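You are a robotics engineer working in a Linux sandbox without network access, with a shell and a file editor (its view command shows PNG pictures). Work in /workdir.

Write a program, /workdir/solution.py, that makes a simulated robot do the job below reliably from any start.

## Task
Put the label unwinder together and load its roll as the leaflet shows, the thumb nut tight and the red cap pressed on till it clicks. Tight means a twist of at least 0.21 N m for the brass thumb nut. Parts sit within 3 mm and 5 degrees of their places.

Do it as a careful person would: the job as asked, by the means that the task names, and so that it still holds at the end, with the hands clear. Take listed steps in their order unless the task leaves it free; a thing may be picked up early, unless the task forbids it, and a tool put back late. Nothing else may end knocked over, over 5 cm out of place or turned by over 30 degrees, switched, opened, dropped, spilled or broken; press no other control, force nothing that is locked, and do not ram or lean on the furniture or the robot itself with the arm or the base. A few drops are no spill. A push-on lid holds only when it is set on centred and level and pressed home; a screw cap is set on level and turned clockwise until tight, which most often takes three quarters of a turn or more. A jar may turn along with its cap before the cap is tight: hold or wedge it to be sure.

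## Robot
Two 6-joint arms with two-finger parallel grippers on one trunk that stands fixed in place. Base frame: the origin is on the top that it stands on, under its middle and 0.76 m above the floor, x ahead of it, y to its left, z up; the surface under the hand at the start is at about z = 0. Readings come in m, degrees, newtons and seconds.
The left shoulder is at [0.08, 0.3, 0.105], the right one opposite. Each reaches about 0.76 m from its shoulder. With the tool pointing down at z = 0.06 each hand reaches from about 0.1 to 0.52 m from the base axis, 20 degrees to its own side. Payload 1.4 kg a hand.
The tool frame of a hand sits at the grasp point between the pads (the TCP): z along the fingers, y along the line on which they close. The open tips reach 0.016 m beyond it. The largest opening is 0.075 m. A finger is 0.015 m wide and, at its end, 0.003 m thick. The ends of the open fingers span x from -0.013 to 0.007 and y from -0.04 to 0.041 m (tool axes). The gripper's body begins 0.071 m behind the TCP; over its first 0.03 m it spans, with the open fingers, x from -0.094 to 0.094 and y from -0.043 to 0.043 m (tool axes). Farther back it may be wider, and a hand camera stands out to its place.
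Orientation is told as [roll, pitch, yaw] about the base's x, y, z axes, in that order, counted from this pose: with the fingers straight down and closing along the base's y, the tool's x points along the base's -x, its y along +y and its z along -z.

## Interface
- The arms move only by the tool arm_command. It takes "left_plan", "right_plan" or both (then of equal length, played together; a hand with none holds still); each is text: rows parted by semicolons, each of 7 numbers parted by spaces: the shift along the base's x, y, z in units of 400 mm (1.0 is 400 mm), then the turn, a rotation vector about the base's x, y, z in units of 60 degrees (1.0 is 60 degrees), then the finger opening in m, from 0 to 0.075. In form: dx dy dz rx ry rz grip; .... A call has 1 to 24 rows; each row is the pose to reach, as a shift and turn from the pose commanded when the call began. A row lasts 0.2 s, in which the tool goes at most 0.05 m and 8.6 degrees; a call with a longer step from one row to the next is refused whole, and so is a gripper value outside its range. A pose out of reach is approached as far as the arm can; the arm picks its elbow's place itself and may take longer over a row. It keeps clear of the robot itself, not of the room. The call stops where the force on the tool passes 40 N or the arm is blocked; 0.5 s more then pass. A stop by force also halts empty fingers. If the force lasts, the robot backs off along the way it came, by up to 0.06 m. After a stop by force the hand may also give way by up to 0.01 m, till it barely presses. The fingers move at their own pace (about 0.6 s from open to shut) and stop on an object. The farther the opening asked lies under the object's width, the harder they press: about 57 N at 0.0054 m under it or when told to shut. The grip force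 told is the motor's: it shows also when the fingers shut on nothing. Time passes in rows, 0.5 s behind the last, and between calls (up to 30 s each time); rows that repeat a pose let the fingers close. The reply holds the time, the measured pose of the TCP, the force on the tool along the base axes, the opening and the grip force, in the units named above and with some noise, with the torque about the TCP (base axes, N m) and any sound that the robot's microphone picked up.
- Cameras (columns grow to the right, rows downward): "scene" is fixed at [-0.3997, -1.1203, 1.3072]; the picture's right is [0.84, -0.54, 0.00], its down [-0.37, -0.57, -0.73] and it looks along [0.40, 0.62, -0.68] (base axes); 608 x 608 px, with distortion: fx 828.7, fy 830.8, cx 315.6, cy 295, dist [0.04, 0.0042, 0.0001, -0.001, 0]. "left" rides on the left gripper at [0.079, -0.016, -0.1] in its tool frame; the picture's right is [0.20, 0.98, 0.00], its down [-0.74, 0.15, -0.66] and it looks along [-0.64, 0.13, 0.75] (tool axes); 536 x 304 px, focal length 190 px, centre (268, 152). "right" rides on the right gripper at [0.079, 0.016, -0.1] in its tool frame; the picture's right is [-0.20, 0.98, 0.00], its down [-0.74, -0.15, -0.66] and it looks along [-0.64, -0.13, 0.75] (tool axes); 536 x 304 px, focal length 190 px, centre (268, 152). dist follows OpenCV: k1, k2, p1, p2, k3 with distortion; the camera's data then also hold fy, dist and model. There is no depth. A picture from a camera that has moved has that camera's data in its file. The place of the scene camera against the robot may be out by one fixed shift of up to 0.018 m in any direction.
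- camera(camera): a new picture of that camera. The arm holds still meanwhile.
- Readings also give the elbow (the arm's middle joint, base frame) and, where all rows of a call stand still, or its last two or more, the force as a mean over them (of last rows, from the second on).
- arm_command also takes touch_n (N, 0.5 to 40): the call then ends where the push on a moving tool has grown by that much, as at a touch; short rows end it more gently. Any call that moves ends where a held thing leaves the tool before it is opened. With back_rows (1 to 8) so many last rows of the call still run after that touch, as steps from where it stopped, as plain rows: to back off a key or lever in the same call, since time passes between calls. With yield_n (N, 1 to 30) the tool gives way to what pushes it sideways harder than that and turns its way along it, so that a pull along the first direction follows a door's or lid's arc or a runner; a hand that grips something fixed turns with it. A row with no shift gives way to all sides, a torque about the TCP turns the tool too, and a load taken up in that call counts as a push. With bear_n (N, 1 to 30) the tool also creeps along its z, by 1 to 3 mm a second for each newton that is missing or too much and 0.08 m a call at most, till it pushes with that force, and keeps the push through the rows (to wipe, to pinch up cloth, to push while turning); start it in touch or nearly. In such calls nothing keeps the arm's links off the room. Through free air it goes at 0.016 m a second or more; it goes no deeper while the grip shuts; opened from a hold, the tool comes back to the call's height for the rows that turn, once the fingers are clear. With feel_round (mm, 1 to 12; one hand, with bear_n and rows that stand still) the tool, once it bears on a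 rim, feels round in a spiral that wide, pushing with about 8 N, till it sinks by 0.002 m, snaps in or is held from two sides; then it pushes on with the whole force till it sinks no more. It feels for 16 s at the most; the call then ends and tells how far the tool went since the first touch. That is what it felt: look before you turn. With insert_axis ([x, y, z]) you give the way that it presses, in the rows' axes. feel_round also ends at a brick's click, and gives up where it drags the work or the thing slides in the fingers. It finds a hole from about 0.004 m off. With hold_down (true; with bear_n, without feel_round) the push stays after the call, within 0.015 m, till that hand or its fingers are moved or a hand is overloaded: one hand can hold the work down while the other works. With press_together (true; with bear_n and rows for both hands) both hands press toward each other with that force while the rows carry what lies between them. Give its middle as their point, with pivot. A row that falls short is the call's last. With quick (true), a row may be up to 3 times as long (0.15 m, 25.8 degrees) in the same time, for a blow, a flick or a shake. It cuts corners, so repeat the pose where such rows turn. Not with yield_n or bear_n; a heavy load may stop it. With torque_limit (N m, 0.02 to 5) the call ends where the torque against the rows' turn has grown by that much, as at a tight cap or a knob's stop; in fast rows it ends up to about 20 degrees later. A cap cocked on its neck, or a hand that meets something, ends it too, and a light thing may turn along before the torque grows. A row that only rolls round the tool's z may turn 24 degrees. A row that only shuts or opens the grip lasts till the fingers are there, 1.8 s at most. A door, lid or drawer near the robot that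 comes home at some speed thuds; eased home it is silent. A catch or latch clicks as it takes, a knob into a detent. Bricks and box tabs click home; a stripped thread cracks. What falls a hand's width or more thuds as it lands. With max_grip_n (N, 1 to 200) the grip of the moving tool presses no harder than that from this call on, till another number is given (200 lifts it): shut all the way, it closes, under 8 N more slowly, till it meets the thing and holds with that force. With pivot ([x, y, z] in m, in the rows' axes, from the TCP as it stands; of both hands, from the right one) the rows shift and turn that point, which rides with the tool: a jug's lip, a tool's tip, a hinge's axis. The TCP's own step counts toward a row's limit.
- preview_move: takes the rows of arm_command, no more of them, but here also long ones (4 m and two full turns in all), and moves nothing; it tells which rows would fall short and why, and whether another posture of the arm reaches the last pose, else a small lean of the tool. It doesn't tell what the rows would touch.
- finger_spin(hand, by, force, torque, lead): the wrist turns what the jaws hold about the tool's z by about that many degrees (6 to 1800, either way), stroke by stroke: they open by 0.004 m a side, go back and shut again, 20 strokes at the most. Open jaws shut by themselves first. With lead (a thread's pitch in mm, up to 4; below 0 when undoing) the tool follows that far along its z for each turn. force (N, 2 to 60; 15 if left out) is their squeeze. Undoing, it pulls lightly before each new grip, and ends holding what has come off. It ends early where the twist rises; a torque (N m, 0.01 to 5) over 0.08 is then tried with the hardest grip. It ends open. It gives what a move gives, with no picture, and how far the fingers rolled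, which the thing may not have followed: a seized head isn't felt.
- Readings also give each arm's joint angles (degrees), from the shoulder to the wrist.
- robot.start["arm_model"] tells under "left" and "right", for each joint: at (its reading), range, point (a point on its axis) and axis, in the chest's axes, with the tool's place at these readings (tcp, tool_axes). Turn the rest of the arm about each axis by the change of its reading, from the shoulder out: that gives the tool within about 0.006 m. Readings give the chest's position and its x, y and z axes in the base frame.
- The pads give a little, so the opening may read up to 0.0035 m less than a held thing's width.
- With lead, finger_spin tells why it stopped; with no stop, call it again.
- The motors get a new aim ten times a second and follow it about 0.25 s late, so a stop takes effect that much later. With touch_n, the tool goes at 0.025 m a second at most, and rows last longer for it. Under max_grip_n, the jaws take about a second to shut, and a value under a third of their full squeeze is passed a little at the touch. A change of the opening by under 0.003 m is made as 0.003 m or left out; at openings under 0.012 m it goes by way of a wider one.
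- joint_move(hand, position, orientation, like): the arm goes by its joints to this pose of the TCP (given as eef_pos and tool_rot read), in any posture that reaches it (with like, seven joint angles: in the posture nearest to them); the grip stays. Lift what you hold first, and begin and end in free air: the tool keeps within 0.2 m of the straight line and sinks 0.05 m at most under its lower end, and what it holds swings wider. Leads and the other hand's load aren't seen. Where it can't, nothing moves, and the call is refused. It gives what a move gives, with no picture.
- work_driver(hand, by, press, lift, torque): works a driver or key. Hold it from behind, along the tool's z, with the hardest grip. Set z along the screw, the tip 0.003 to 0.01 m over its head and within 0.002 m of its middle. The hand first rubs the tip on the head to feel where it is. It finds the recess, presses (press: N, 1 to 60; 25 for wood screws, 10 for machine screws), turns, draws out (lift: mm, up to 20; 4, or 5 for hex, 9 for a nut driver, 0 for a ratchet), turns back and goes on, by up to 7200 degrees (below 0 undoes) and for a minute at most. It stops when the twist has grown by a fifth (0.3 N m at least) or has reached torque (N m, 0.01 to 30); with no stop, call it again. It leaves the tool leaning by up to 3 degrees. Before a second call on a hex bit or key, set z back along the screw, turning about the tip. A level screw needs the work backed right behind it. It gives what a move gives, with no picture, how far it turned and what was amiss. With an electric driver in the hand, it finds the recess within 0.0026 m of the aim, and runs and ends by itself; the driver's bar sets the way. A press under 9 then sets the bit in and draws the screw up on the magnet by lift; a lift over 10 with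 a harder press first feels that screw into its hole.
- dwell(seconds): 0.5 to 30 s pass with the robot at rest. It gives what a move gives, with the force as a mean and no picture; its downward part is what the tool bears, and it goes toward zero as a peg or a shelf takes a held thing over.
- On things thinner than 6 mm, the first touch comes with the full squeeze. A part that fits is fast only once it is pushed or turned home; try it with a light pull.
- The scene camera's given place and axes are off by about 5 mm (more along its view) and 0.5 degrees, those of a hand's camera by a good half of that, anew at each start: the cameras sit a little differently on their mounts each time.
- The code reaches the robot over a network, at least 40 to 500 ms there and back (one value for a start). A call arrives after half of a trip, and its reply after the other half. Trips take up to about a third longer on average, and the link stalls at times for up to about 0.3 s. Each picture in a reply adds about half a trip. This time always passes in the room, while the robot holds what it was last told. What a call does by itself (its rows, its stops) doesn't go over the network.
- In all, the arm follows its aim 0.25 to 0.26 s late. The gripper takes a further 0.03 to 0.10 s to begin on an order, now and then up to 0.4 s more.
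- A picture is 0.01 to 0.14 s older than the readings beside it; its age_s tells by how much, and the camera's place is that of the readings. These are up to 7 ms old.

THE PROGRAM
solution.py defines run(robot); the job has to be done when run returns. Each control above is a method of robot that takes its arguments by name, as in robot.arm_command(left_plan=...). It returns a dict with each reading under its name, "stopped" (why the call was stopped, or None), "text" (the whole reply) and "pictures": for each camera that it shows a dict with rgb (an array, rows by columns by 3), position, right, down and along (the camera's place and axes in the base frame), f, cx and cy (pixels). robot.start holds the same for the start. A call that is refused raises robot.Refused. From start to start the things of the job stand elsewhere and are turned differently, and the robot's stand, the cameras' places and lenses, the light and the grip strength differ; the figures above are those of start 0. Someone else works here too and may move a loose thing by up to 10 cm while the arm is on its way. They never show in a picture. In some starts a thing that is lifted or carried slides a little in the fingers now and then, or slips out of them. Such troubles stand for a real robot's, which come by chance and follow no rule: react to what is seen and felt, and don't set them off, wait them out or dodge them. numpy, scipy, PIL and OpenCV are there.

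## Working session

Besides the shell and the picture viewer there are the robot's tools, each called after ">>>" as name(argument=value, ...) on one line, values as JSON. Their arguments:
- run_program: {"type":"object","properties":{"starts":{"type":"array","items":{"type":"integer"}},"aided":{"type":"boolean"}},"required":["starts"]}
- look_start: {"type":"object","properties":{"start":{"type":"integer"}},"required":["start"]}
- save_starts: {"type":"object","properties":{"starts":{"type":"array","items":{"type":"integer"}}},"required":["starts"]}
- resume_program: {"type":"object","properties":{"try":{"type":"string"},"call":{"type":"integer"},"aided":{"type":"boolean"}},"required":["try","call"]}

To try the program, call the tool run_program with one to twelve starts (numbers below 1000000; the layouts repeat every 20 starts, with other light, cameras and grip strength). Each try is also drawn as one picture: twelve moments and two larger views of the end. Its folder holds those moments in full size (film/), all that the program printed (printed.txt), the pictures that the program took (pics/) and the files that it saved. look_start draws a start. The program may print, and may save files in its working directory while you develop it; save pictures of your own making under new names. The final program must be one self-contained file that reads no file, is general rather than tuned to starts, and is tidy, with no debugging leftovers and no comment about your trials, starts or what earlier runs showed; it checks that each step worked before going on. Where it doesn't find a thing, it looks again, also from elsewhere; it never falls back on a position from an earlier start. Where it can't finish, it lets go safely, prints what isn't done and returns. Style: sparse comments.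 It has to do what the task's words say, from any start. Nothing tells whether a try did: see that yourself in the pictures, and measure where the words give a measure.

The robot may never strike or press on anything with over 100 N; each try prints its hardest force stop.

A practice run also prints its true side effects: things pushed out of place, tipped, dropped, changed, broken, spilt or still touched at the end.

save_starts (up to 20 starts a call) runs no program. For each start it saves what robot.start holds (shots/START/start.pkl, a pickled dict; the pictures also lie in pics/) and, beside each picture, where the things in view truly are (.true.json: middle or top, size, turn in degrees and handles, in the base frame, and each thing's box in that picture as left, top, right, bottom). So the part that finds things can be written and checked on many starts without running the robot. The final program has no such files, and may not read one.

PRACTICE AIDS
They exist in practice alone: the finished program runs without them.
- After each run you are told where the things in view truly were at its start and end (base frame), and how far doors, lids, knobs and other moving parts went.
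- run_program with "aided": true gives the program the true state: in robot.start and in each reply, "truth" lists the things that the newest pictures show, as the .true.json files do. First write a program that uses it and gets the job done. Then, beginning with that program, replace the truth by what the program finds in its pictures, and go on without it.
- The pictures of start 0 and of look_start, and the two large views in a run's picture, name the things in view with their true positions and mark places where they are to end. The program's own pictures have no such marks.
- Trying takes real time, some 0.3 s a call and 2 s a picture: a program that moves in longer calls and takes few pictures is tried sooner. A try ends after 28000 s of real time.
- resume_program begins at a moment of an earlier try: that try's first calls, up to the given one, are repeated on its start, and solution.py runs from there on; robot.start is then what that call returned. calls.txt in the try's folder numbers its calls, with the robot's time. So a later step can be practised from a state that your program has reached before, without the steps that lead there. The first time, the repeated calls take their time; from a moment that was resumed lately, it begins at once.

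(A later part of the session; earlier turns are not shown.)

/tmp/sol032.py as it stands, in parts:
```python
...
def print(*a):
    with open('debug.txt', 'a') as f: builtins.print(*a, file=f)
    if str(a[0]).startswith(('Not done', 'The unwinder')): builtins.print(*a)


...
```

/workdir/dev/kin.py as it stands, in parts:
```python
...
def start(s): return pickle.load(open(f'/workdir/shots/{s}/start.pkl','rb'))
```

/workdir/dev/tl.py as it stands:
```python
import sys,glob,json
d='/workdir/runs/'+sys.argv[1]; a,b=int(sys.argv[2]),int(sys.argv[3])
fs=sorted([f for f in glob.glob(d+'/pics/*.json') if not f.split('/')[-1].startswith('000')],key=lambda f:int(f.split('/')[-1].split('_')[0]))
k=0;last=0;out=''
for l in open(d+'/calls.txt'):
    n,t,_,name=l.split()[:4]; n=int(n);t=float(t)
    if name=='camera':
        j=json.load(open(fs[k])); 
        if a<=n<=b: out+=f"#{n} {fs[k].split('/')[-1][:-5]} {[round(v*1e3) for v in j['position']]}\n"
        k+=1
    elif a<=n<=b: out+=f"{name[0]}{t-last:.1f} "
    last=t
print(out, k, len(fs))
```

View /tmp/pic.png

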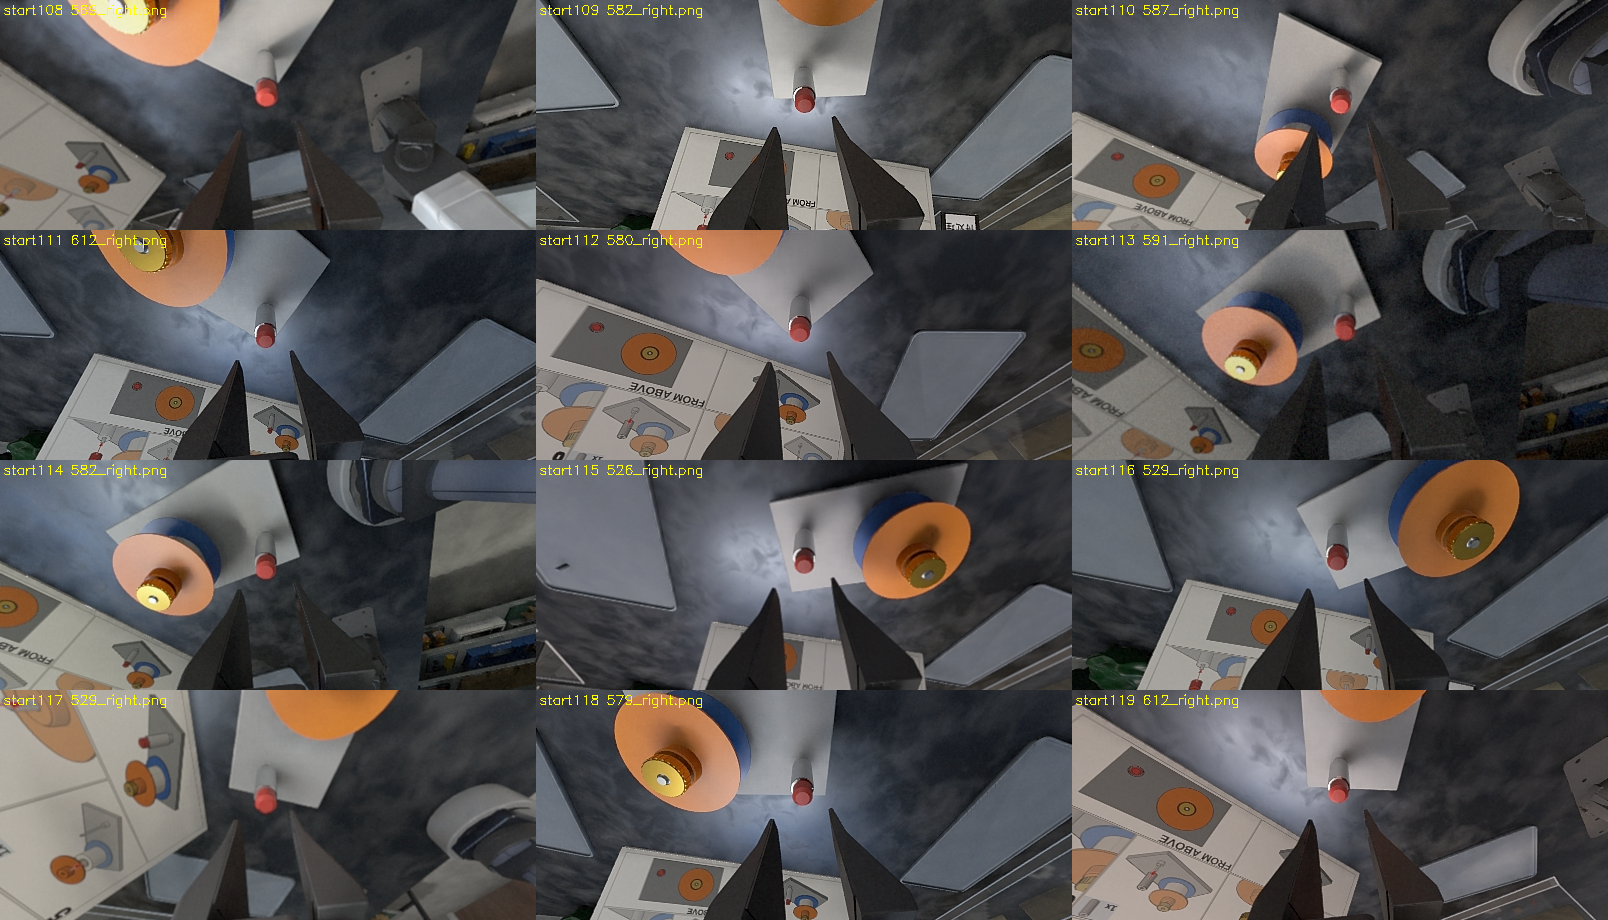

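```bash
cd /workdir; grep -n "^def \|^class \|    def " solution.py
```

```text
35:class Setback(Exception):
39:def rot(vector):
43:def rotvec(matrix):
47:def frame(position=(0, 0, 0), axes=None):
55:def inverse(pose):
59:def apply(pose, points):
63:def about(point, vector):
68:def unit(vectors):
72:def heading(angle):
76:def wrap(angle):
80:def tool_axes(yaw, lean=0.0, roll=0.0):
85:class Belief:
88:    def __init__(self):
92:    def add(self, sigma, mean=0.0):
100:    def reset(self, index, mean, sigma):
106:    def loosen(self, index, sigma):
109:    def fade(self, index, keep, sigma):
115:    def sigma(self, index):
119:class Chain:
122:    def __init__(self, start, side):
132:    def forward(self, angles):
140:    def polar(self, position):
144:    def solve(self, goal, margin=3 * DEG):
162:class Posture:
165:    def __init__(self, chain, angles, read):
172:class ArmErrors:
177:    def __init__(self, belief, side):
193:    def moved_to(self, angles):
199:    def tool(self, posture, x):
206:    def camera(self, x):
212:class Outline:
215:    def __init__(self):
218:    def add(self, points, tangents, polarity=0, bias=0.2):
223:    def line(self, start, end, step=2 * MM, **kind):
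228:    def arc(self, centre, radius, middle=0.0, half=np.pi, **kind):
234:    def cylinder(self, radius, low, high, eye):
250:    def arrays(self):
254:class Thing:
259:    def __init__(self, belief, name):
265:    def put(self, anchor, shift, tilt=0.0, spin=0.0, parent=None):
270:    def sigmas(self, shift, turn):
274:    def guess(self, motion):
281:    def lose(self, place):
285:    def local(self, x):
288:    def pose(self, x=None):
292:    def position(self):
295:    def middle(self):
298:    def confirmed(self, hand=None):
301:    def variables(self):
305:class Part(Thing):
308:    def __init__(self, belief, name, sections, bore, tint, seat, tilts=(), gripped=0, blind=False):
318:    def attitudes(self, spacing):
326:    def spot(self, pose=None):
333:    def span(self, tool):
339:    def foot(self):
343:    def resting(self, spot, axes):
346:    def upright(self):
349:    def seated_at(self, height):
352:    def looks_right(self, colour, bleached=False):
360:    def outline(self, eye):
370:class Base(Thing):
376:    def outline(self, eye):
383:    def at(self, peg, height):
386:    def distance(self, points):
391:    def gap_to_plate(self, points):
401:def behind_cylinder(points, eye, axis, radius, low, high):
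412:def behind_fingers(points, eye, opening, margin):
425:class Shot:
430:    def __init__(self, picture, hand):
438:    def camera(self, x):
441:    def view(self, thing, x):
447:    def pixels(self, points):
450:    def sample(self, pixels, image=None):
455:    def clear(self, points, x, margin=2 * MM):
463:    def covers(self, point, x):
466:    def find_edges(self, pixels, normals, polarity, reach):
485:class Trace:
488:    def __init__(self, shot, thing, others, x, reach):
509:    def misses(self, x):
513:    def support(self, x):
518:    def normal_equations(self, x, index, reach):
537:class Fit:
540:    def __init__(self, belief, shot, thing, others, reach, guess=None):
559:    def accept(self):
563:def ground_points(shot, height, step):
573:def spun(points, angles):
580:def peaks(scores, places, apart, count):
588:def open_view(shot):
596:def plate_candidates(shot, count=4):
616:def edge_tensor(shot):
625:def face_ring(part, steepness):
632:def template(part, eye):
641:def part_scores(shot, part, spots, attitudes):
643:    def project(batch, offsets):
647:    def rate(batch, pose):
676:def facing(shot, spot):
681:def part_candidates(shot, part, spots, attitudes, count=3):
689:def best_poses(shots, part, spot, attitudes):
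699:def posts_show(shot, pose):
712:def busyness(shot, spots, radius):
721:def changes(shot, earlier, part):
737:def between(start, end, share):
742:def gap(start, end):
747:def level_gap(first, second):
751:def raised(pose, height):
755:def above(pose, rise):
762:def leeway(pose):
767:class Hand:
773:    def __init__(self, robot, belief, side):
780:    def reading(self, name):
783:    def note(self, reply):
797:    def shoot(self):
802:    def pose(self, x=None):
805:    def reading_for(self, goal):
814:    def reaches(self, goal):
827:    def lean(self):
832:    def height(self):
839:    def carrying_lean(self):
842:    def holds_aslant(self):
845:    def command(self, reads, **options):
852:    def follow(self, goals, step=0.035, **options):
867:    def go(self, goal, tolerance=2 * MM, **options):
876:    def rise(self, height, step=0.02):
879:    def sink(self, depth):
890:    def press(self, force, rows, **options):
894:    def set_grip(self, opening, **options):
898:    def close_on(self, span, force):
903:    def twist(self):
908:    def polar_pose(self, radius, bearing, height, lean, swivel=0.0):
911:    def aloft(self, radius, bearing):
918:    def vantage(self, radius, bearing, least_lean=0.0, swivel=0.0):
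925:    def route(self, goal):
940:    def travel(self, goal):
959:class Scene:
962:    def __init__(self, belief):
983:    def known(self):
987:    def missing_beside(self, thing):
992:    def fit(self, shot, thing, reach, guess=None):
995:    def support(self, shot, thing):
998:    def blur(self, shot, thing):
1012:    def in_view(self, shot, thing, share, distance):
1017:    def coloured_right(self, shot, part, x, bleached):
1024:    def convincing(self, shot, thing, fit, expected_here):
1034:    def candidates(self, shot, thing, fallen=False):
1052:    def hidden(self, shot, point, part):
1059:    def ledges(self, places, part):
1067:    def track(self, shot, thing):
1091:    def track_landmark(self, shot):
1102:    def track_held(self, shot, part):
1119:    def height_on_peg(self, shot, part):
1121:        def fit_at(height):
1125:        def support_at(height):
1135:    def mount(self, part, height, play=(0.5, 0.5, 0.8)):
1138:    def settle(self, part):
1143:    def adopt(self, shot, thing, poses, reach):
1161:    def examine(self, shots, part, guesses, views):
1185:    def detect(self, shot, thing):
1201:    def update(self, shot, wanted=()):
1225:def clearance(points, things):
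1236:def gripping(point, yaw, lean):
1241:def grasp_pose(part, spot, yaw, lean):
1247:def turning_grasps(part, bearing):
1269:def placing(part, hold, spot, yaw, lean):
1275:def wide(span):
1279:class Job:
1280:    def __init__(self, robot):
1287:    def other(self, hand):
1290:    def park(self, hand):
1294:    def travel(self, hand, goal):
1298:    def look(self, hand, *wanted):
1302:    def expect(thing, seen, must_show=True):
1309:    def viewpoints(self, hand, position):
1317:    def search_poses(self, hand, thing):
1327:    def sight(self, hand, thing):
1346:    def locate(self, hand, thing):
1351:    def study(self, hand, thing, height):
1366:    def beyond_work(self, places):
1372:    def inspect(self, hand, part):
1389:    def recover(self, part):
1413:    def fill_album(self, hand, tray):
1424:    def survey(self):
1443:    def room(self, hand, part, pose, opening):
1459:    def free(self, hand, part, pose):
1465:    def times_tried(self, pose):
1469:    def yaws(self, hand, part, spot, lean, rises=(0, 0.06)):
1484:    def seat_yaws(self, hand, part, lean, slid=0.0):
1489:    def choose(self, yaws, purpose):
1500:    def workable(leans, yaws):
1504:    def leans_at(self, hand, part, spot, leans=LEANS):
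1507:    def seat_leans(self, part):
1511:    def hands_for(self, position):
1516:    def plan(self, part, spot, seat_leans):
1521:    def free_spots(self, hand, part, middle=0.0):
1540:    def upright_grasp(self, hand, part, lean):
1546:    def grasp(self, hand, part, pose):
1574:    def pick(self, hand, part, pose):
1581:    def holding(self, hand, position, yaw):
1585:    def let_go(self, hand):
1593:    def back_off(self, hand):
1601:    def set_down(self, hand, spot, yaw, lean):
1602:        def goal():
1618:    def stand(self, hand, spot):
1623:    def relay(self, part, seat_leans):
1637:    def bays(self, hand, part):
1646:    def turn_over(self, part):
1661:    def fetch(self, part):
1688:    def aim(self, hand):
1712:    def lower(self, hand):
1729:    def press_cap(self, hand):
1736:    def clicked(self):
1739:    def height_of(self, hand, part):
1759:    def fit_held(self, hand):
1769:    def nut_poses(self, hand):
1775:                def pose(swivel, rise=0.0):
1783:    def screw_down(self, hand):
1788:        def swing(end, rise=0.0, **options):
1793:        def take_hold(swivel, force):
1818:    def tighten(self, hand, reading):
1825:    def install(self, part):
1857:    def put_aside(self, hand):
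1859:        def first_reached(spots):
1867:    def attempt_to(self, action, *arguments):
1879:    def run(self):
1897:def run(robot):
```

```bash
cd /workdir; sed -n 1,35p solution.py; sed -n 765,958p solution.py
```

```text
"""Assembles the label unwinder: collar, blue flange, roll, orange flange, thumb nut, roller, cap.

The arms' readings are off by degrees, so every hand picture feeds one filter that tracks the joint
errors, the camera mounts and the places of all things from their edges.
"""
from collections import namedtuple
from contextlib import suppress
from itertools import islice, product

import cv2
import numpy as np
from scipy.ndimage import gaussian_filter1d, maximum_filter
from scipy.spatial import ConvexHull
from scipy.spatial.transform import Rotation

MM = 0.001
DEG = np.pi / 180
UP = np.array([0.0, 0.0, 1.0])
JOINTS = [0, 1, 3, 4, 5, 6]
GRIP_POINT, FINGERTIP = np.array([-1, 0, 8]) * MM, 15 * MM

PLATE_HALF = np.array([0.1, 0.06])
PLATE_TOP = 0.014
TRAY_FLOOR = 0.004
TRAY_RIM = 0.019
SPINDLE = np.array([-0.035, 0.0, 0.107])
POST = np.array([0.0688, -0.0204, 0.087])
FOOT_TOP = 0.026
# The hands keep in front of this slope between the trays, where the leaflet leans.
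LEAFLET_X, LEAFLET_SLOPE = 0.4, 0.73
# This far to the side of the parts they keep above the signs.
SIGN_DISTANCE, SIGN_HEIGHT = 0.085, 0.065


class Setback(Exception):


class Hand:
    """One arm. Poses given to it are true poses; it works out the readings that go with them."""

    OPEN = 0.075
    HEIGHT = 0.15

    def __init__(self, robot, belief, side):
        self.robot, self.belief, self.side = robot, belief, side
        self.chain, self.errors = Chain(robot.start, side), ArmErrors(belief, side)
        self.grip, self.held, self.sounds, self.album = self.OPEN, None, "", []
        self.rest = self.polar_pose(0.18, -50 * DEG if side == "right" else 0.0, 0.175, 9 * DEG)
        self.note(robot.start)

    def reading(self, name):
        return np.array(self.reply[f"{self.side}_{name}"], float)

    def note(self, reply):
        """Takes in a reply. Returns why the call was stopped, or None."""
        self.reply = reply
        self.angles, self.opening = self.reading("joint angles")[JOINTS] * DEG, float(self.reading("opening"))
        axes = Rotation.from_euler("xyz", self.reading("tool_rot"), degrees=True).as_matrix() @ tool_axes(0)
        self.posture = Posture(self.chain, self.angles, frame(self.reading("eef_pos"), axes))
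        self.errors.moved_to(self.angles)
        self.sounds += f" {reply.get('heard') or ''}"
        if self.held and self.opening < min(self.held.width, self.held.span(self.pose())) - 6 * MM:
            part, self.held = self.held, None
            part.lose(part.position())
            raise Setback(f"the {part.name} slipped out of the fingers")
        return reply.get("stopped")

    def shoot(self):
        shot = Shot(self.robot.camera(camera=self.side)["pictures"][self.side], self)
        self.posture = shot.posture
        return shot

    def pose(self, x=None):
        return self.errors.tool(self.posture, self.belief.mean if x is None else x)

    def reading_for(self, goal):
        read = goal @ inverse(self.pose()) @ self.posture.read
        distance, angle = gap(self.posture.read, read)
        if distance > 0.01 or angle > 2 * DEG:
            for _ in range(2):
                posture = Posture(self.chain, self.chain.solve(read, 0.0)[0], read)
                read = goal @ inverse(self.errors.tool(posture, self.belief.mean)) @ read
        return read

    def reaches(self, goal):
        """Whether the joints allow the pose, clear of the shoulder and of the mast between the arms."""
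        read = self.reading_for(goal)
        angles, solved = self.chain.solve(read, 4 * DEG)
        joints = self.chain.forward(angles)[1]
        forearm = np.vstack([np.linspace(*joints[2:4], 10), joints[4:]])
        camera = (read @ self.errors.nominal_mount)[:3, 3] - self.chain.root
        radius, bearing = self.chain.polar(read[:3, 3])
        sideways, nearest = abs(read[:3, 1] @ heading(bearing)), np.interp(read[2, 3], [0.05, 0.14], [0.134, 0.105])
        return (solved and level_gap(forearm, 0).min() > 0.09
                and np.hypot(np.hypot(*camera[:2]), max(camera[2] - 0.105, 0)) > 0.096
                and radius > np.interp(sideways, [0.68, 0.87], [0.1, nearest]))

    def lean(self):
        """The lean at which the held part is upright."""
        upright = self.held.local(self.belief.mean)[:3, 2]
        return np.arctan2(-upright[0], -upright[2])

    def height(self):
        """The height at which the hand and what it holds pass over spindle and post."""
        if not self.held:
            return self.HEIGHT
        ends = apply(self.held.local(self.belief.mean), [0 * UP, self.held.height * UP])
        return max(self.HEIGHT, 0.128 + ends[:, 2].max())

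    def carrying_lean(self):
        return self.lean() if 0 < self.lean() < 36 * DEG else 0.0

    def holds_aslant(self):
        return (tool_axes(0, self.carrying_lean()) @ self.held.local(self.belief.mean)[:3, 2])[2] < np.cos(10 * DEG)

    def command(self, reads, **options):
        now = self.posture.read
        rows = [np.r_[(read[:3, 3] - now[:3, 3]) / 0.4, rotvec(read[:3, :3] @ now[:3, :3].T) / (60 * DEG), self.grip]
                for read in reads]
        plan = "; ".join(" ".join(f"{value:.5f}" for value in row) for row in rows)
        return self.note(self.robot.arm_command(**{f"{self.side}_plan": plan}, **options))

    def follow(self, goals, step=0.035, **options):
        """Goes through the poses in straight lines. Returns why it was stopped, or None."""
        corners, stopped = [self.reading_for(goal) for goal in goals], None
        while corners and not stopped:
            rows, last = [], self.posture.read
            while corners and len(rows) < 24:
                distance, angle = gap(last, corners[0])
                count = max(1, int(np.ceil(max(distance / step, angle / (8 * DEG)))))
                new = [between(last, corners[0], (i + 1) / count) for i in range(count)]
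                if len(rows) + count <= 24:
                    last = corners.pop(0)
                rows = (rows + new)[:24]
            stopped = self.command(rows, **options)
        return stopped

    def go(self, goal, tolerance=2 * MM, **options):
        for count in range(3):
            stopped = self.follow([goal], **options)
            distance, angle = gap(self.pose(), goal)
            if stopped or (count > 0 and distance > 0.01):
                raise Setback(f"the {self.side} arm was held up")
            if distance < tolerance and angle < 0.7 * DEG:
                break

    def rise(self, height, step=0.02):
        return self.follow([raised(self.pose(), height)], step)

    def sink(self, depth):
        """Goes straight down. The soft arm falls behind where it meets something; then it returns False."""
        start, asked = self.pose()[2, 3], 0.0
        while start - self.pose()[2, 3] < depth - 0.7 * MM:
            sunk = start - self.pose()[2, 3]
            step = np.clip(depth - sunk, 1.5 * MM, 7.5 * MM)
            if asked - sunk > 6 * MM or self.rise(-step, 4 * MM):
                return False
            asked += step
        return True

    def press(self, force, rows, **options):
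        down = (self.posture.read @ inverse(self.pose()))[:3, :3] @ -UP
        self.command([self.posture.read] * rows, bear_n=force, insert_axis=[float(v) for v in down], **options)

    def set_grip(self, opening, **options):
        self.grip = float(np.clip(opening, 0, self.OPEN))
        self.command([self.posture.read] * 4, **options)

    def close_on(self, span, force):
        """Shuts the fingers. Returns whether they stopped on something that wide."""
        self.set_grip(0, max_grip_n=force)
        return -4 * MM < self.opening - span < 1.4 * MM

    def twist(self):
        """The mean torque against a clockwise turn of the tool."""
        self.note(self.robot.dwell(seconds=1.0))
        return -self.reading("wrist_torque") @ self.posture.read[:3, 2]

    def polar_pose(self, radius, bearing, height, lean, swivel=0.0):
        return frame(self.chain.root + radius * heading(bearing) + height * UP, tool_axes(bearing + swivel, lean))

    def aloft(self, radius, bearing):
        radius = np.clip(radius, 0.17, 0.46)
        if not self.held:
            return self.polar_pose(radius, bearing, 0.175, np.interp(radius, [0.2, 0.46], [9, 26]) * DEG)
        lean = max(self.carrying_lean(), np.interp(radius, [0.27, 0.46], [2, 22]) * DEG)
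        return self.polar_pose(radius, bearing, self.height(), lean)

    def vantage(self, radius, bearing, least_lean=0.0, swivel=0.0):
        """A pose to look down from, clear of all that stands on the top."""
        radius, least_lean = np.clip(radius, 0.12, 0.36), self.carrying_lean() if self.held else least_lean
        poses = (self.polar_pose(radius, bearing, self.height(), least_lean + more * DEG, swivel)
                 for more in range(0, 30, 4))
        return next(filter(self.reaches, poses), self.aloft(radius, bearing))

    def route(self, goal):
        """Up, in towards the shoulder, round and out again."""
        start, high = self.pose(), self.height() - (0.008 if self.held else 0.015)
        (radius, bearing), (end_radius, end_bearing) = (self.chain.polar(pose[:3, 3]) for pose in (start, goal))
        if min(start[2, 3], goal[2, 3]) > high and gap(start, goal)[0] < 0.12:
            return [goal]
        path = [self.aloft(radius, bearing)] if start[2, 3] < (high if self.held else 0.16) else []
        turn = end_bearing - bearing
        if abs(turn) > 20 * DEG:
            inner = min(max(radius, end_radius), 0.27)
            path += [self.aloft(inner, b) for b in np.linspace(bearing, end_bearing, int(abs(turn) / 0.4) + 2)]
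        if goal[2, 3] < high:
            path.append(self.aloft(end_radius, end_bearing))
        return path + [goal]

    def travel(self, goal):
        stopped = self.follow(self.route(goal), 0.025 if self.held else 0.035)
        if stopped:
            raise Setback(f"the {self.side} arm was stopped on its way: {stopped}")
        distance, angle = gap(self.pose(), goal)
        if distance > 5 * MM or angle > 1.5 * DEG:
            self.follow([goal])


GREY = [(-0.3, 0.3), (-0.35, 0.4)]
BLUE = [(-1.5, -0.05), (0.25, 1.5)]
ORANGE = [(0.25, 1.5), (-2, -0.15)]
BRASS = [(0, 0.55), (-2, -0.25)]
RED = [(0.45, 3), (-0.4, 0.4)]

# Heights of a part's underside: at the rim it has to get over, where it is let go, and where it belongs.
Seat = namedtuple("Seat", "peg rim release rest")
```

```bash
cd /workdir; sed -n 1540,1899p solution.py
```

```text
    def upright_grasp(self, hand, part, lean):
        poses = [grasp_pose(part, part.foot(), yaw, lean) for yaw in self.yaws(hand, part, part.foot(), lean)]
        if not poses:
            raise Setback(f"no hand pose to take the {part.name}")
        return min(poses, key=self.times_tried)

    def grasp(self, hand, part, pose):
        on_part, span = inverse(part.pose()) @ pose, part.span(pose)
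        hand.grip = wide(span)
        self.grasps.append(pose)
        self.travel(hand, above(pose, leeway(pose)))
        for rise in (0.025, 0.016):
            self.expect(part, self.look(hand), must_show=rise > 0.02 and part.parent is None and part.upright())
            hand.go(above(part.pose() @ on_part, rise), step=0.01)
        pose = part.pose() @ on_part
        depth = 2 * part.middle()[2] - part.spot()[2] - pose[2, 3] + FINGERTIP
        if hand.sink(hand.pose()[2, 3] - pose[2, 3] - 2 * MM):
            hand.go(pose)
        elif hand.pose()[2, 3] - pose[2, 3] < 0.3 * depth:
            hand.rise(1.5 * MM)
        else:
            raise Setback(f"the fingers did not get down round the {part.name}")
        self.look(hand)
        part.may_have_fallen = True
        if not hand.close_on(span, CARRY_GRIP_N):
            raise Setback(f"the fingers did not close on the {part.name}")
        local = inverse(hand.pose()) @ part.pose()
        if span == part.width:
            upright = unit(local[:3, 2] * [1, 0, 1])
            local = frame(local[:3, 3] * [1, 0, 1], np.c_[np.cross([0, 1, 0], upright), [0, 1, 0], upright])
        part.put(local, np.array([1.5, 0.5, 1.5]) * MM, 0.6 * DEG, parent=hand)
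        hand.held = part
        self.scene.track_held(hand.shoot(), part)

    def pick(self, hand, part, pose):
        part.taken_from = part.spot()
        self.grasp(hand, part, pose)
        if hand.follow([above(hand.pose(), rise) for rise in (0.025, leeway(pose))], 0.013):
            raise Setback(f"the {part.name} could not be lifted")
        self.scene.track_held(hand.shoot(), part)

    def holding(self, hand, position, yaw):
        """The tool's pose that has the held part upright at the position."""
        return frame(position, rot(UP * yaw)) @ inverse(hand.held.local(self.belief.mean))

    def let_go(self, hand):
        part, hand.held, opening = hand.held, None, hand.opening
        if part in self.scene.flanges:
            # The fingertips may rest on the disc, so they come off it before they open wide.
            hand.set_grip(opening + 5 * MM)
            hand.rise(4 * MM)
        hand.set_grip(wide(opening))

    def back_off(self, hand):
        """Lets go of what is not carried and goes straight up, clear of spindle and post."""
        if not hand.held and hand.grip == 0:
            hand.set_grip(hand.opening + 0.02)
        missing = hand.height() - hand.pose()[2, 3]
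        if missing > 5 * MM:
            hand.follow([above(hand.pose(), missing)], 0.02)

    def set_down(self, hand, spot, yaw, lean):
        def goal():
            return placing(part, part.local(self.belief.mean), spot, yaw, lean)

        part = hand.held
        self.travel(hand, above(goal(), leeway(goal())))
        self.scene.track_held(hand.shoot(), part)
        hand.go(above(goal(), 0.022), step=0.013)
        hand.sink(0.024)
        if hand.pose()[2, 3] > goal()[2, 3] + 0.015:
            raise Setback(f"the {part.name} could not be set down")
        spot = part.spot() * [1, 1, 0] + spot[2] * UP
        self.let_go(hand)
        part.put(frame(spot), np.array([4, 4, 2]) * MM)
        hand.rise(0.02)
        self.back_off(hand)

    def stand(self, hand, spot):
        part, lean, aslant = hand.held, hand.carrying_lean(), hand.holds_aslant()
        self.set_down(hand, spot, self.choose(self.yaws(hand, part, spot, lean), f"to set the {part.name} down"), lean)
        part.may_have_fallen = aslant

    def relay(self, part, seat_leans):
        """Sets the part down where a hand that can fit it is able to take it."""
        hand = self.hands_for(part.spot())[0]
        leans = list(self.leans_at(hand, part, part.foot()))
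        for middle in (0.0, -0.22) if leans and any(seat_leans.values()) else ():
            for spot in self.free_spots(hand, part, middle):
                lean = next(self.leans_at(hand, part, spot, leans), None) if hand in self.hands_for(spot) else None
                plan = lean is not None and self.plan(part, spot, seat_leans)
                if plan:
                    self.pick(hand, part, self.upright_grasp(hand, part, lean))
                    self.stand(hand, spot)
                    return self.locate(plan[0], part)
        raise Setback(f"no hand can bring the {part.name} to its place")

    def bays(self, hand, part):
        """Free spots, each with a yaw at which the hand has room to lean far either way."""
        for middle in ((self.scene.base.position()[1] + hand.chain.root[1]) / 2, hand.chain.root[1], 0.0):
            for spot, swivel in product(self.free_spots(hand, part, middle), (60, -60, 75, -75, 45, -45)):
                radius, bearing = hand.chain.polar(spot)
                poses = (gripping(spot + 0.012 * UP, bearing + swivel * DEG, lean * DEG) for lean in (-30, 48))
                if radius > 0.205 and all(self.free(hand, part, pose) for pose in poses):
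                    yield spot, bearing + swivel * DEG

    def turn_over(self, part):
        """Turns a fallen part a quarter towards upright, or else lays it where there is room for that."""
        for hand in self.hands_for(part.spot()):
            bays, grasps = None, turning_grasps(part, hand.chain.polar(part.spot())[1])
            for pose, lean in sorted(grasps, key=lambda grasp: self.times_tried(grasp[0])):
                if not self.free(hand, part, pose):
                    continue
                hold = inverse(pose) @ part.pose()
                bays = list(islice(self.bays(hand, part), 6)) if bays is None else bays
                for spot, yaw in bays[self.attempt // 2:] + bays:
                    if self.free(hand, part, placing(part, hold, spot, yaw, lean)):
                        self.pick(hand, part, part.pose() @ inverse(hold))
                        return self.set_down(hand, spot, yaw, lean)
        raise Setback(f"the {part.name} cannot be turned upright")

    def fetch(self, part):
        scene = self.scene
        self.survey()
        for _ in range(6):
            if not (part.may_have_fallen and self.recover(part)):
                self.locate(self.hands_for(part.position())[0], part)
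            hand = self.hands_for(part.spot())[0]
            if part.upright() and next(self.leans_at(hand, part, part.foot()), None) is not None:
                break
            self.turn_over(part)
        else:
            raise Setback(f"the {part.name} does not stay upright")
        part.may_have_fallen, seat_leans = False, self.seat_leans(part)
        if not self.plan(part, part.foot(), seat_leans):
            self.relay(part, seat_leans)
        plan = self.plan(part, part.foot(), seat_leans)
        if not plan:
            raise Setback(f"no hand can bring the {part.name} to its place")
        hand, lean = plan
        self.study(hand, scene.base, 0.15)
        for thing in (scene.base, part):
            if not thing.confirmed(hand):
                self.locate(hand, thing)
        self.pick(hand, part, self.upright_grasp(hand, part, lean))

    # Fitting

    def aim(self, hand):
        """Brings the held part just over the rim that it has to pass."""
        scene, part = self.scene, hand.held
        base, seat = scene.base, part.seat
        if not base.confirmed(hand):
            self.locate(hand, base)
        lean = hand.lean()
        slid = (self.holding(hand, UP, 0) - grasp_pose(part, UP, 0, lean))[2, 3]
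        yaws = [] if hand.holds_aslant() else list(self.seat_yaws(hand, part, lean, slid))
        if not yaws:
            self.put_aside(hand)
            raise Setback(f"the {part.name} could not be fitted as it was held")
        yaw = self.choose(yaws, f"to fit the {part.name}")
        self.travel(hand, self.holding(hand, base.at(seat.peg, seat.peg[2] + 0.025), yaw))
        for count, height in enumerate([seat.peg[2] + 0.012, seat.rim + 0.007] + [seat.rim + 0.004] * 4):
            shot = hand.shoot()
            self.expect(base, scene.update(shot), must_show=count == 0)
            scene.track_held(shot, part)
            if abs(hand.lean() - lean) > 8 * DEG:
                raise Setback(f"the {part.name} turned in the fingers")
            if count > 1 and level_gap(part.position(), base.at(seat.peg, 0)) < 0.7 * MM:
                break
            hand.follow([self.holding(hand, base.at(seat.peg, height), yaw)], step=0.01)

    def lower(self, hand):
        """Slides the held part down its peg, feeling for the way where it sticks."""
        part = hand.held
        base, seat = self.scene.base, part.seat
        safely_on = np.clip(seat.rim - 0.015, seat.release + 3 * MM, seat.rest + 0.025)
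        for spiral, low_enough in [(4, seat.release + 3 * MM), (6, safely_on)]:
            if not hand.sink(part.position()[2] - seat.release):
                if part.position()[2] > seat.release + 3 * MM:
                    hand.press(5, 2, feel_round=spiral)
                hand.press(1, 12)
            self.scene.track_held(hand.shoot(), part)
            if level_gap(part.position(), base.at(seat.peg, 0)) > 4.5 * MM:
                break
            if part.position()[2] < low_enough:
                return
        raise Setback(f"the {part.name} did not go on")

    def press_cap(self, hand):
        hand.set_grip(0, max_grip_n=48)
        for force in (10, 16, 22, 27, 30):
            if not self.clicked():
                hand.press(force, 12)
        hand.press(1, 20)

    def clicked(self):
        return any(sound in hand.sounds for hand in (self.right, self.left) for sound in ("snap", "click"))

    def height_of(self, hand, part):
        """How high the part sits on its peg, or None. Unless it shows in its place, it is looked at again."""
        scene, heights = self.scene, []
        poses = self.viewpoints(hand, scene.base.at(part.seat.peg, 0))
        while True:
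            shot = hand.shoot()
            height = scene.height_on_peg(shot, part) if scene.base in scene.update(shot, [scene.base]) else None
            if height is not None:
                heights.append(height)
            pose = None if len(heights) > 1 or any(map(part.seated_at, heights)) else next(poses, None)
            if pose is None:
                break
            self.back_off(hand)
            self.travel(hand, pose)
        if not heights:
            part.lose(scene.base.at(part.seat.peg, 0))
            return None
        scene.mount(part, min(heights))
        return min(heights)

    def fit_held(self, hand):
        part = hand.held
        self.lower(hand)
        if part is self.scene.cap:
            self.press_cap(hand)
        height = part.position()[2]
        self.let_go(hand)
        self.scene.mount(part, height)
        self.back_off(hand)

    def nut_poses(self, hand):
        """The hand's pose on the nut as a function of its swivel, and how far it can swivel either way."""
        nut, base = self.scene.nut, self.scene.base
        bearing = hand.chain.polar(base.at(SPINDLE, 0))[1]
        for span in np.array([90, 70, 50, 30]) * DEG:
            for lean in LEANS[:4]:
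                def pose(swivel, rise=0.0):
                    spot = base.at(SPINDLE, nut.seat.rest + self.nut_lift + rise)
                    return grasp_pose(nut, spot, bearing + swivel, lean)

                if all(hand.reaches(pose(swivel)) for swivel in (-span, 0, span)) and hand.reaches(pose(0, 0.02)):
                    return pose, span
        raise Setback("the thumb nut cannot be turned from here")

    def screw_down(self, hand):
        """Turns the nut on stroke by stroke, since the wrist's range is small."""
        nut, (pose, span) = self.scene.nut, self.nut_poses(hand)
        idle_twists = []

        def swing(end, rise=0.0, **options):
            start = rotvec(hand.pose()[:3, :3] @ pose(0)[:3, :3].T)[2]
            shares = np.linspace(0, 1, int(abs(end - start) / (7.6 * DEG)) + 2)[1:]
            return hand.follow([pose(start + share * (end - start), share * rise) for share in shares], **options)

        def take_hold(swivel, force):
            hand.set_grip(nut.width + 0.014)
            swing(swivel)
            self.expect(self.scene.base, self.look(hand), must_show=False)
            hand.go(pose(swivel), 1 * MM)
            if not hand.close_on(nut.width, force):
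                self.nut_lift += 2 * MM * np.sign(hand.opening - nut.width)
                raise Setback("the fingers did not close on the thumb nut")

        hand.grip = wide(nut.width)
        self.travel(hand, pose(0, 0.04))
        self.expect(self.scene.base, self.look(hand))
        hand.go(pose(0), step=0.01)
        for _ in range(int(8 * np.pi / span)):
            take_hold(span, 25)
            if not swing(-span, -1.5 * MM, torque_limit=0.15):
                idle_twists.append(hand.twist())
                continue
            take_hold(span / 2, 200)
            friction = np.clip(np.median(idle_twists or [0.08]), 0.04, 0.2)
            if self.tighten(hand, TIGHT_NM + friction):
                self.back_off(hand)
                return
        raise Setback("the thumb nut did not come tight")

    def tighten(self, hand, reading):
        for _ in range(20):
            hand.follow([about(self.scene.base.at(SPINDLE, 0), -2.5 * DEG * UP) @ hand.pose()])
            if hand.twist() > reading:
                return True
        return False

    def install(self, part):
        """Takes the part from wherever it is now one go further to its place, and checks it there."""
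        scene, dropped = self.scene, part.lost and part.taken_from is not None
        if dropped and level_gap(part.position(), scene.base.at(part.seat.peg, 0)) < 0.03:
            self.locate(self.right, scene.base)
            self.height_of(self.right, part)
        if part.parent is None:
            self.fetch(part)
        if part.parent is scene.base:
            hand = self.right
            self.locate(hand, scene.base)
        else:
            hand = part.parent
            self.right.sounds = self.left.sounds = ""
            self.aim(hand)
            self.fit_held(hand)
        for _ in range(3):
            height = self.height_of(hand, part)
            if height is None:
                raise Setback(f"the {part.name} does not show on its peg")
            fastened = self.tight if part is scene.nut else part is not scene.cap or self.clicked()
            if part.seated_at(height) and fastened:
                return scene.settle(part)
            if part is scene.nut and height < part.seat.release + 3 * MM:
                self.screw_down(hand)
                self.tight = True
            else:
                lean = next(self.leans_at(hand, part, part.foot()), LEANS[1])
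                self.grasp(hand, part, self.upright_grasp(hand, part, lean))
                self.fit_held(hand)
        raise Setback(f"the {part.name} does not sit in its place")

    def put_aside(self, hand):
        """Sets the held part down where it was taken from, or else on the bare top."""
        def first_reached(spots):
            return next((spot for spot in spots if list(self.yaws(hand, part, spot, hand.carrying_lean()))), None)

        part = hand.held
        spot = first_reached([part.taken_from])
        spot = first_reached(self.free_spots(hand, part)) if spot is None else spot
        self.stand(hand, part.home if spot is None else spot)

    def attempt_to(self, action, *arguments):
        """Runs the action. After a setback it backs the hands off and returns False."""
        try:
            action(*arguments)
            return True
        except (Setback, self.robot.Refused) as trouble:
            print(f"Setback: {trouble}.")
        for hand in (self.right, self.left) * 2:
            with suppress(Setback, self.robot.Refused):
                self.back_off(hand)
        return False

    def run(self):
        for hand in (self.right, self.left):
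            self.attempt_to(self.park, hand)
        to_do = list(self.scene.parts)
        while to_do and self.attempt < 12:
            if self.attempt_to(self.install, to_do[0]):
                to_do, self.grasps, self.attempt = to_do[1:], [], 0
            else:
                self.attempt += 1
        self.attempt = 0
        for hand in (self.right, self.left):
            for _ in range(3):
                if hand.held:
                    self.attempt_to(self.put_aside, hand)
            self.attempt_to(self.park, hand)
        print("Not done: " + ", ".join(part.name for part in to_do) + "." if to_do else "The unwinder is assembled.")


def run(robot):
    Job(robot).run()
```

```bash
cd /workdir; cat > solution.py <<'EOF'
def run(robot):
    print(robot.start["text"])
    raise SystemExit
EOF
ls runs | tail -14; python3 dev/tl.py 041_start114 305 325
```

```text
039_start104
040_start99
041_start108
041_start109
041_start110
041_start111
041_start112
041_start113
041_start114
041_start115
041_start116
041_start117
041_start118
041_start119
d1.5 a1.6 a5.4 #308 346_right [315, -85, 197]
a0.9 a2.2 a7.4 d1.6 a1.6 a5.4 #315 354_right [312, -84, 198]
a1.0 a2.2 a6.6 a1.8 a4.0 #321 360_right [252, -113, 204]
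a0.9 a1.6 a0.8 d1.5  143 143
```

>>> resume_program(try="041_start114", call=318)

```text
start 114: the program ran to its end; ended at 392 s after 0 calls; force stops 1, the hardest at 40 N; side effects: unwinder nut is still touched; picture: runs/042_start114/film.png
truly, at the start (base frame, m): unwinder base middle [0.2, -0.008, 0.053], turned 177.0 degrees; brake collar middle [0.316, -0.306, 0.01], turned -69.0 degrees; blue hub flange middle [0.285, 0.386, 0.017], turned -89.0 degrees; blank label roll middle [0.402, -0.279, 0.025], turned -69.0 degrees; orange top flange middle [0.413, 0.388, 0.013], turned -89.0 degrees; guide roller middle [0.437, -0.357, 0.029], turned -69.0 degrees; brass thumb nut middle [0.368, -0.372, 0.012], turned -69.0 degrees; red post cap middle [0.308, -0.379, 0.012], turned -69.0 degrees; unwinder parts tray middle [0.365, -0.336, 0.01], turned -69.0 degrees; flange tray middle [0.349, 0.387, 0.005], turned -89.0 degrees; label unwinder leaflet middle [0.527, 0.033, 0.133], turned -74.0 degrees; status card middle [0.438, -0.535, 0.033], turned -90.0 degrees; done sign stand middle [0.499, -0.535, 0.026], turned -90.0 degrees; in-progress sign stand middle [0.299, -0.535, 0.026], turned -90.0 degrees; status card middle [0.238, -0.535, 0.033], turned -90.0 degrees; spare lane divider middle [0.515, -0.625, 0.045], turned -90.0 degrees
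truly, at the end (base frame, m): unwinder base middle [0.2, -0.008, 0.053], turned 177.0 degrees; blue hub flange middle [0.235, -0.01, 0.039], turned -176.0 degrees; blank label roll middle [0.235, -0.01, 0.05], turned -23.0 degrees; orange top flange middle [0.235, -0.01, 0.079], turned -170.0 degrees; guide roller middle [0.437, -0.357, 0.029], turned -69.0 degrees; brass thumb nut middle [0.235, -0.01, 0.102], turned -158.0 degrees; red post cap middle [0.308, -0.38, 0.012], turned -69.0 degrees; flange tray middle [0.349, 0.387, 0.005], turned -89.0 degrees; label unwinder leaflet middle [0.527, 0.033, 0.133], turned -74.0 degrees; unwinder parts tray middle [0.365, -0.337, 0.01], turned -69.0 degrees; left end divider middle [0.495, 0.544, 0.045], turned -91.0 degrees
t: 392.0
left_eef_pos: [0.2313, 0.3071, 0.1778]
left_tool_rot: [3.4, -8.0, -3.4]
left_ft_force: [0.5, -0.6, -0.1]
left_wrist_torque: [0.01, 0.0, 0.01]
left_opening: 0.0523
left_finger_force: 0.0
left_joint angles: [1.2, -18.3, 0.0, 106.9, 83.2, 93.1, -2.2]
left_elbow: [-0.0029, 0.301, 0.3561]
right_eef_pos: [0.2409, -0.0244, 0.1055]
right_tool_rot: [-3.7, -2.7, -22.4]
right_ft_force: [-0.8, 0.7, 0.2]
right_wrist_torque: [0.0, -0.02, -0.07]
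right_opening: 0.0277
right_finger_force: 22.7
right_joint angles: [51.2, 17.7, 0.0, 88.2, 76.9, 93.7, 73.8]
right_elbow: [0.123, -0.2218, 0.3571]
right joints allow a turn about the tool's z of: [40.0, -200.0]
chest position: [-0.0, 0.0001, 0.1052]
chest axes: [[1.0, 0.0, 0.0], [0.0, 1.0, 0.0], [0.0, 0.0, 1.0]]
stops so far: 1, the hardest at 40 N
stopped in row 24 (right hand): the force on the tool passed its limit at 40 N (the readings are from after the stop); the commanded pose is now the measured one
```

>>> resume_program(try="041_start119", call=361)

```text
start 119: the program ran to its end; ended at 485 s after 0 calls; force stops 1, the hardest at 40 N; side effects: unwinder nut is still touched; picture: runs/043_start119/film.png
truly, at the start (base frame, m): unwinder base middle [0.211, -0.051, 0.053], turned 38.0 degrees; brake collar middle [0.224, -0.345, 0.01], turned -89.0 degrees; blue hub flange middle [0.241, 0.334, 0.017], turned -105.0 degrees; blank label roll middle [0.314, -0.348, 0.025], turned -89.0 degrees; orange top flange middle [0.365, 0.3, 0.013], turned -105.0 degrees; guide roller middle [0.321, -0.432, 0.029], turned -89.0 degrees; brass thumb nut middle [0.251, -0.424, 0.012], turned -89.0 degrees; red post cap middle [0.192, -0.41, 0.012], turned -89.0 degrees; unwinder parts tray middle [0.26, -0.389, 0.01], turned -89.0 degrees; flange tray middle [0.303, 0.317, 0.005], turned -105.0 degrees; in-progress sign stand middle [0.249, -0.585, 0.026], turned -90.0 degrees; status card middle [0.188, -0.585, 0.033], turned -90.0 degrees; status card middle [0.388, -0.585, 0.033], turned -90.0 degrees; done sign stand middle [0.449, -0.585, 0.026], turned -90.0 degrees; left end divider middle [0.445, 0.494, 0.045], turned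 -91.0 degrees; status card middle [0.602, 0.379, 0.033], turned -91.0 degrees
truly, at the end (base frame, m): unwinder base middle [0.211, -0.051, 0.053], turned 38.0 degrees; blue hub flange middle [0.184, -0.072, 0.039], turned 140.0 degrees; blank label roll middle [0.185, -0.072, 0.05], turned -65.0 degrees; orange top flange middle [0.183, -0.072, 0.079], turned 176.0 degrees; brass thumb nut middle [0.183, -0.072, 0.099], turned -138.0 degrees; red post cap middle [0.192, -0.41, 0.012], turned -89.0 degrees; flange tray middle [0.303, 0.317, 0.005], turned -105.0 degrees; left end divider middle [0.445, 0.494, 0.045], turned -91.0 degrees; label unwinder leaflet middle [0.509, -0.063, 0.133], turned -92.0 degrees; unwinder parts tray middle [0.26, -0.389, 0.01], turned -89.0 degrees; status card middle [0.602, 0.379, 0.033], turned -91.0 degrees; pending sign stand middle [0.663, 0.378, 0.026], turned -91.0 degrees; tall carton middle [0.317, 0.745, 0.143], turned -97.0 degrees
t: 485.2
left_eef_pos: [0.2479, 0.3044, 0.1705]
left_tool_rot: [0.5, -9.5, -1.0]
left_ft_force: [0.3, -0.9, 0.4]
left_wrist_torque: [-0.02, -0.02, -0.01]
left_opening: 0.0519
left_finger_force: 0.0
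left_joint angles: [-0.7, -16.3, 0.0, 107.2, 79.6, 90.3, -1.7]
left_elbow: [0.0061, 0.2991, 0.3578]
right_eef_pos: [0.1759, -0.0628, 0.1079]
right_tool_rot: [1.6, -1.8, 24.7]
right_ft_force: [1.5, 0.7, 1.0]
right_wrist_torque: [-0.06, 0.04, -0.03]
right_opening: 0.0277
right_finger_force: 25.5
right_joint angles: [58.5, 3.9, 0.0, 104.2, 69.6, 89.7, 33.7]
right_elbow: [0.0799, -0.267, 0.368]
right joints allow a turn about the tool's z of: [80.0, -160.0]
chest position: [0.0001, -0.0, 0.1051]
chest axes: [[1.0, 0.0, 0.0], [0.0, 1.0, 0.0], [0.0, 0.0, 1.0]]
stops so far: 1, the hardest at 40 N
stopped in row 18 (right hand): the force on the tool passed its limit at 40 N (the readings are from after the stop); the commanded pose is now the measured one
```

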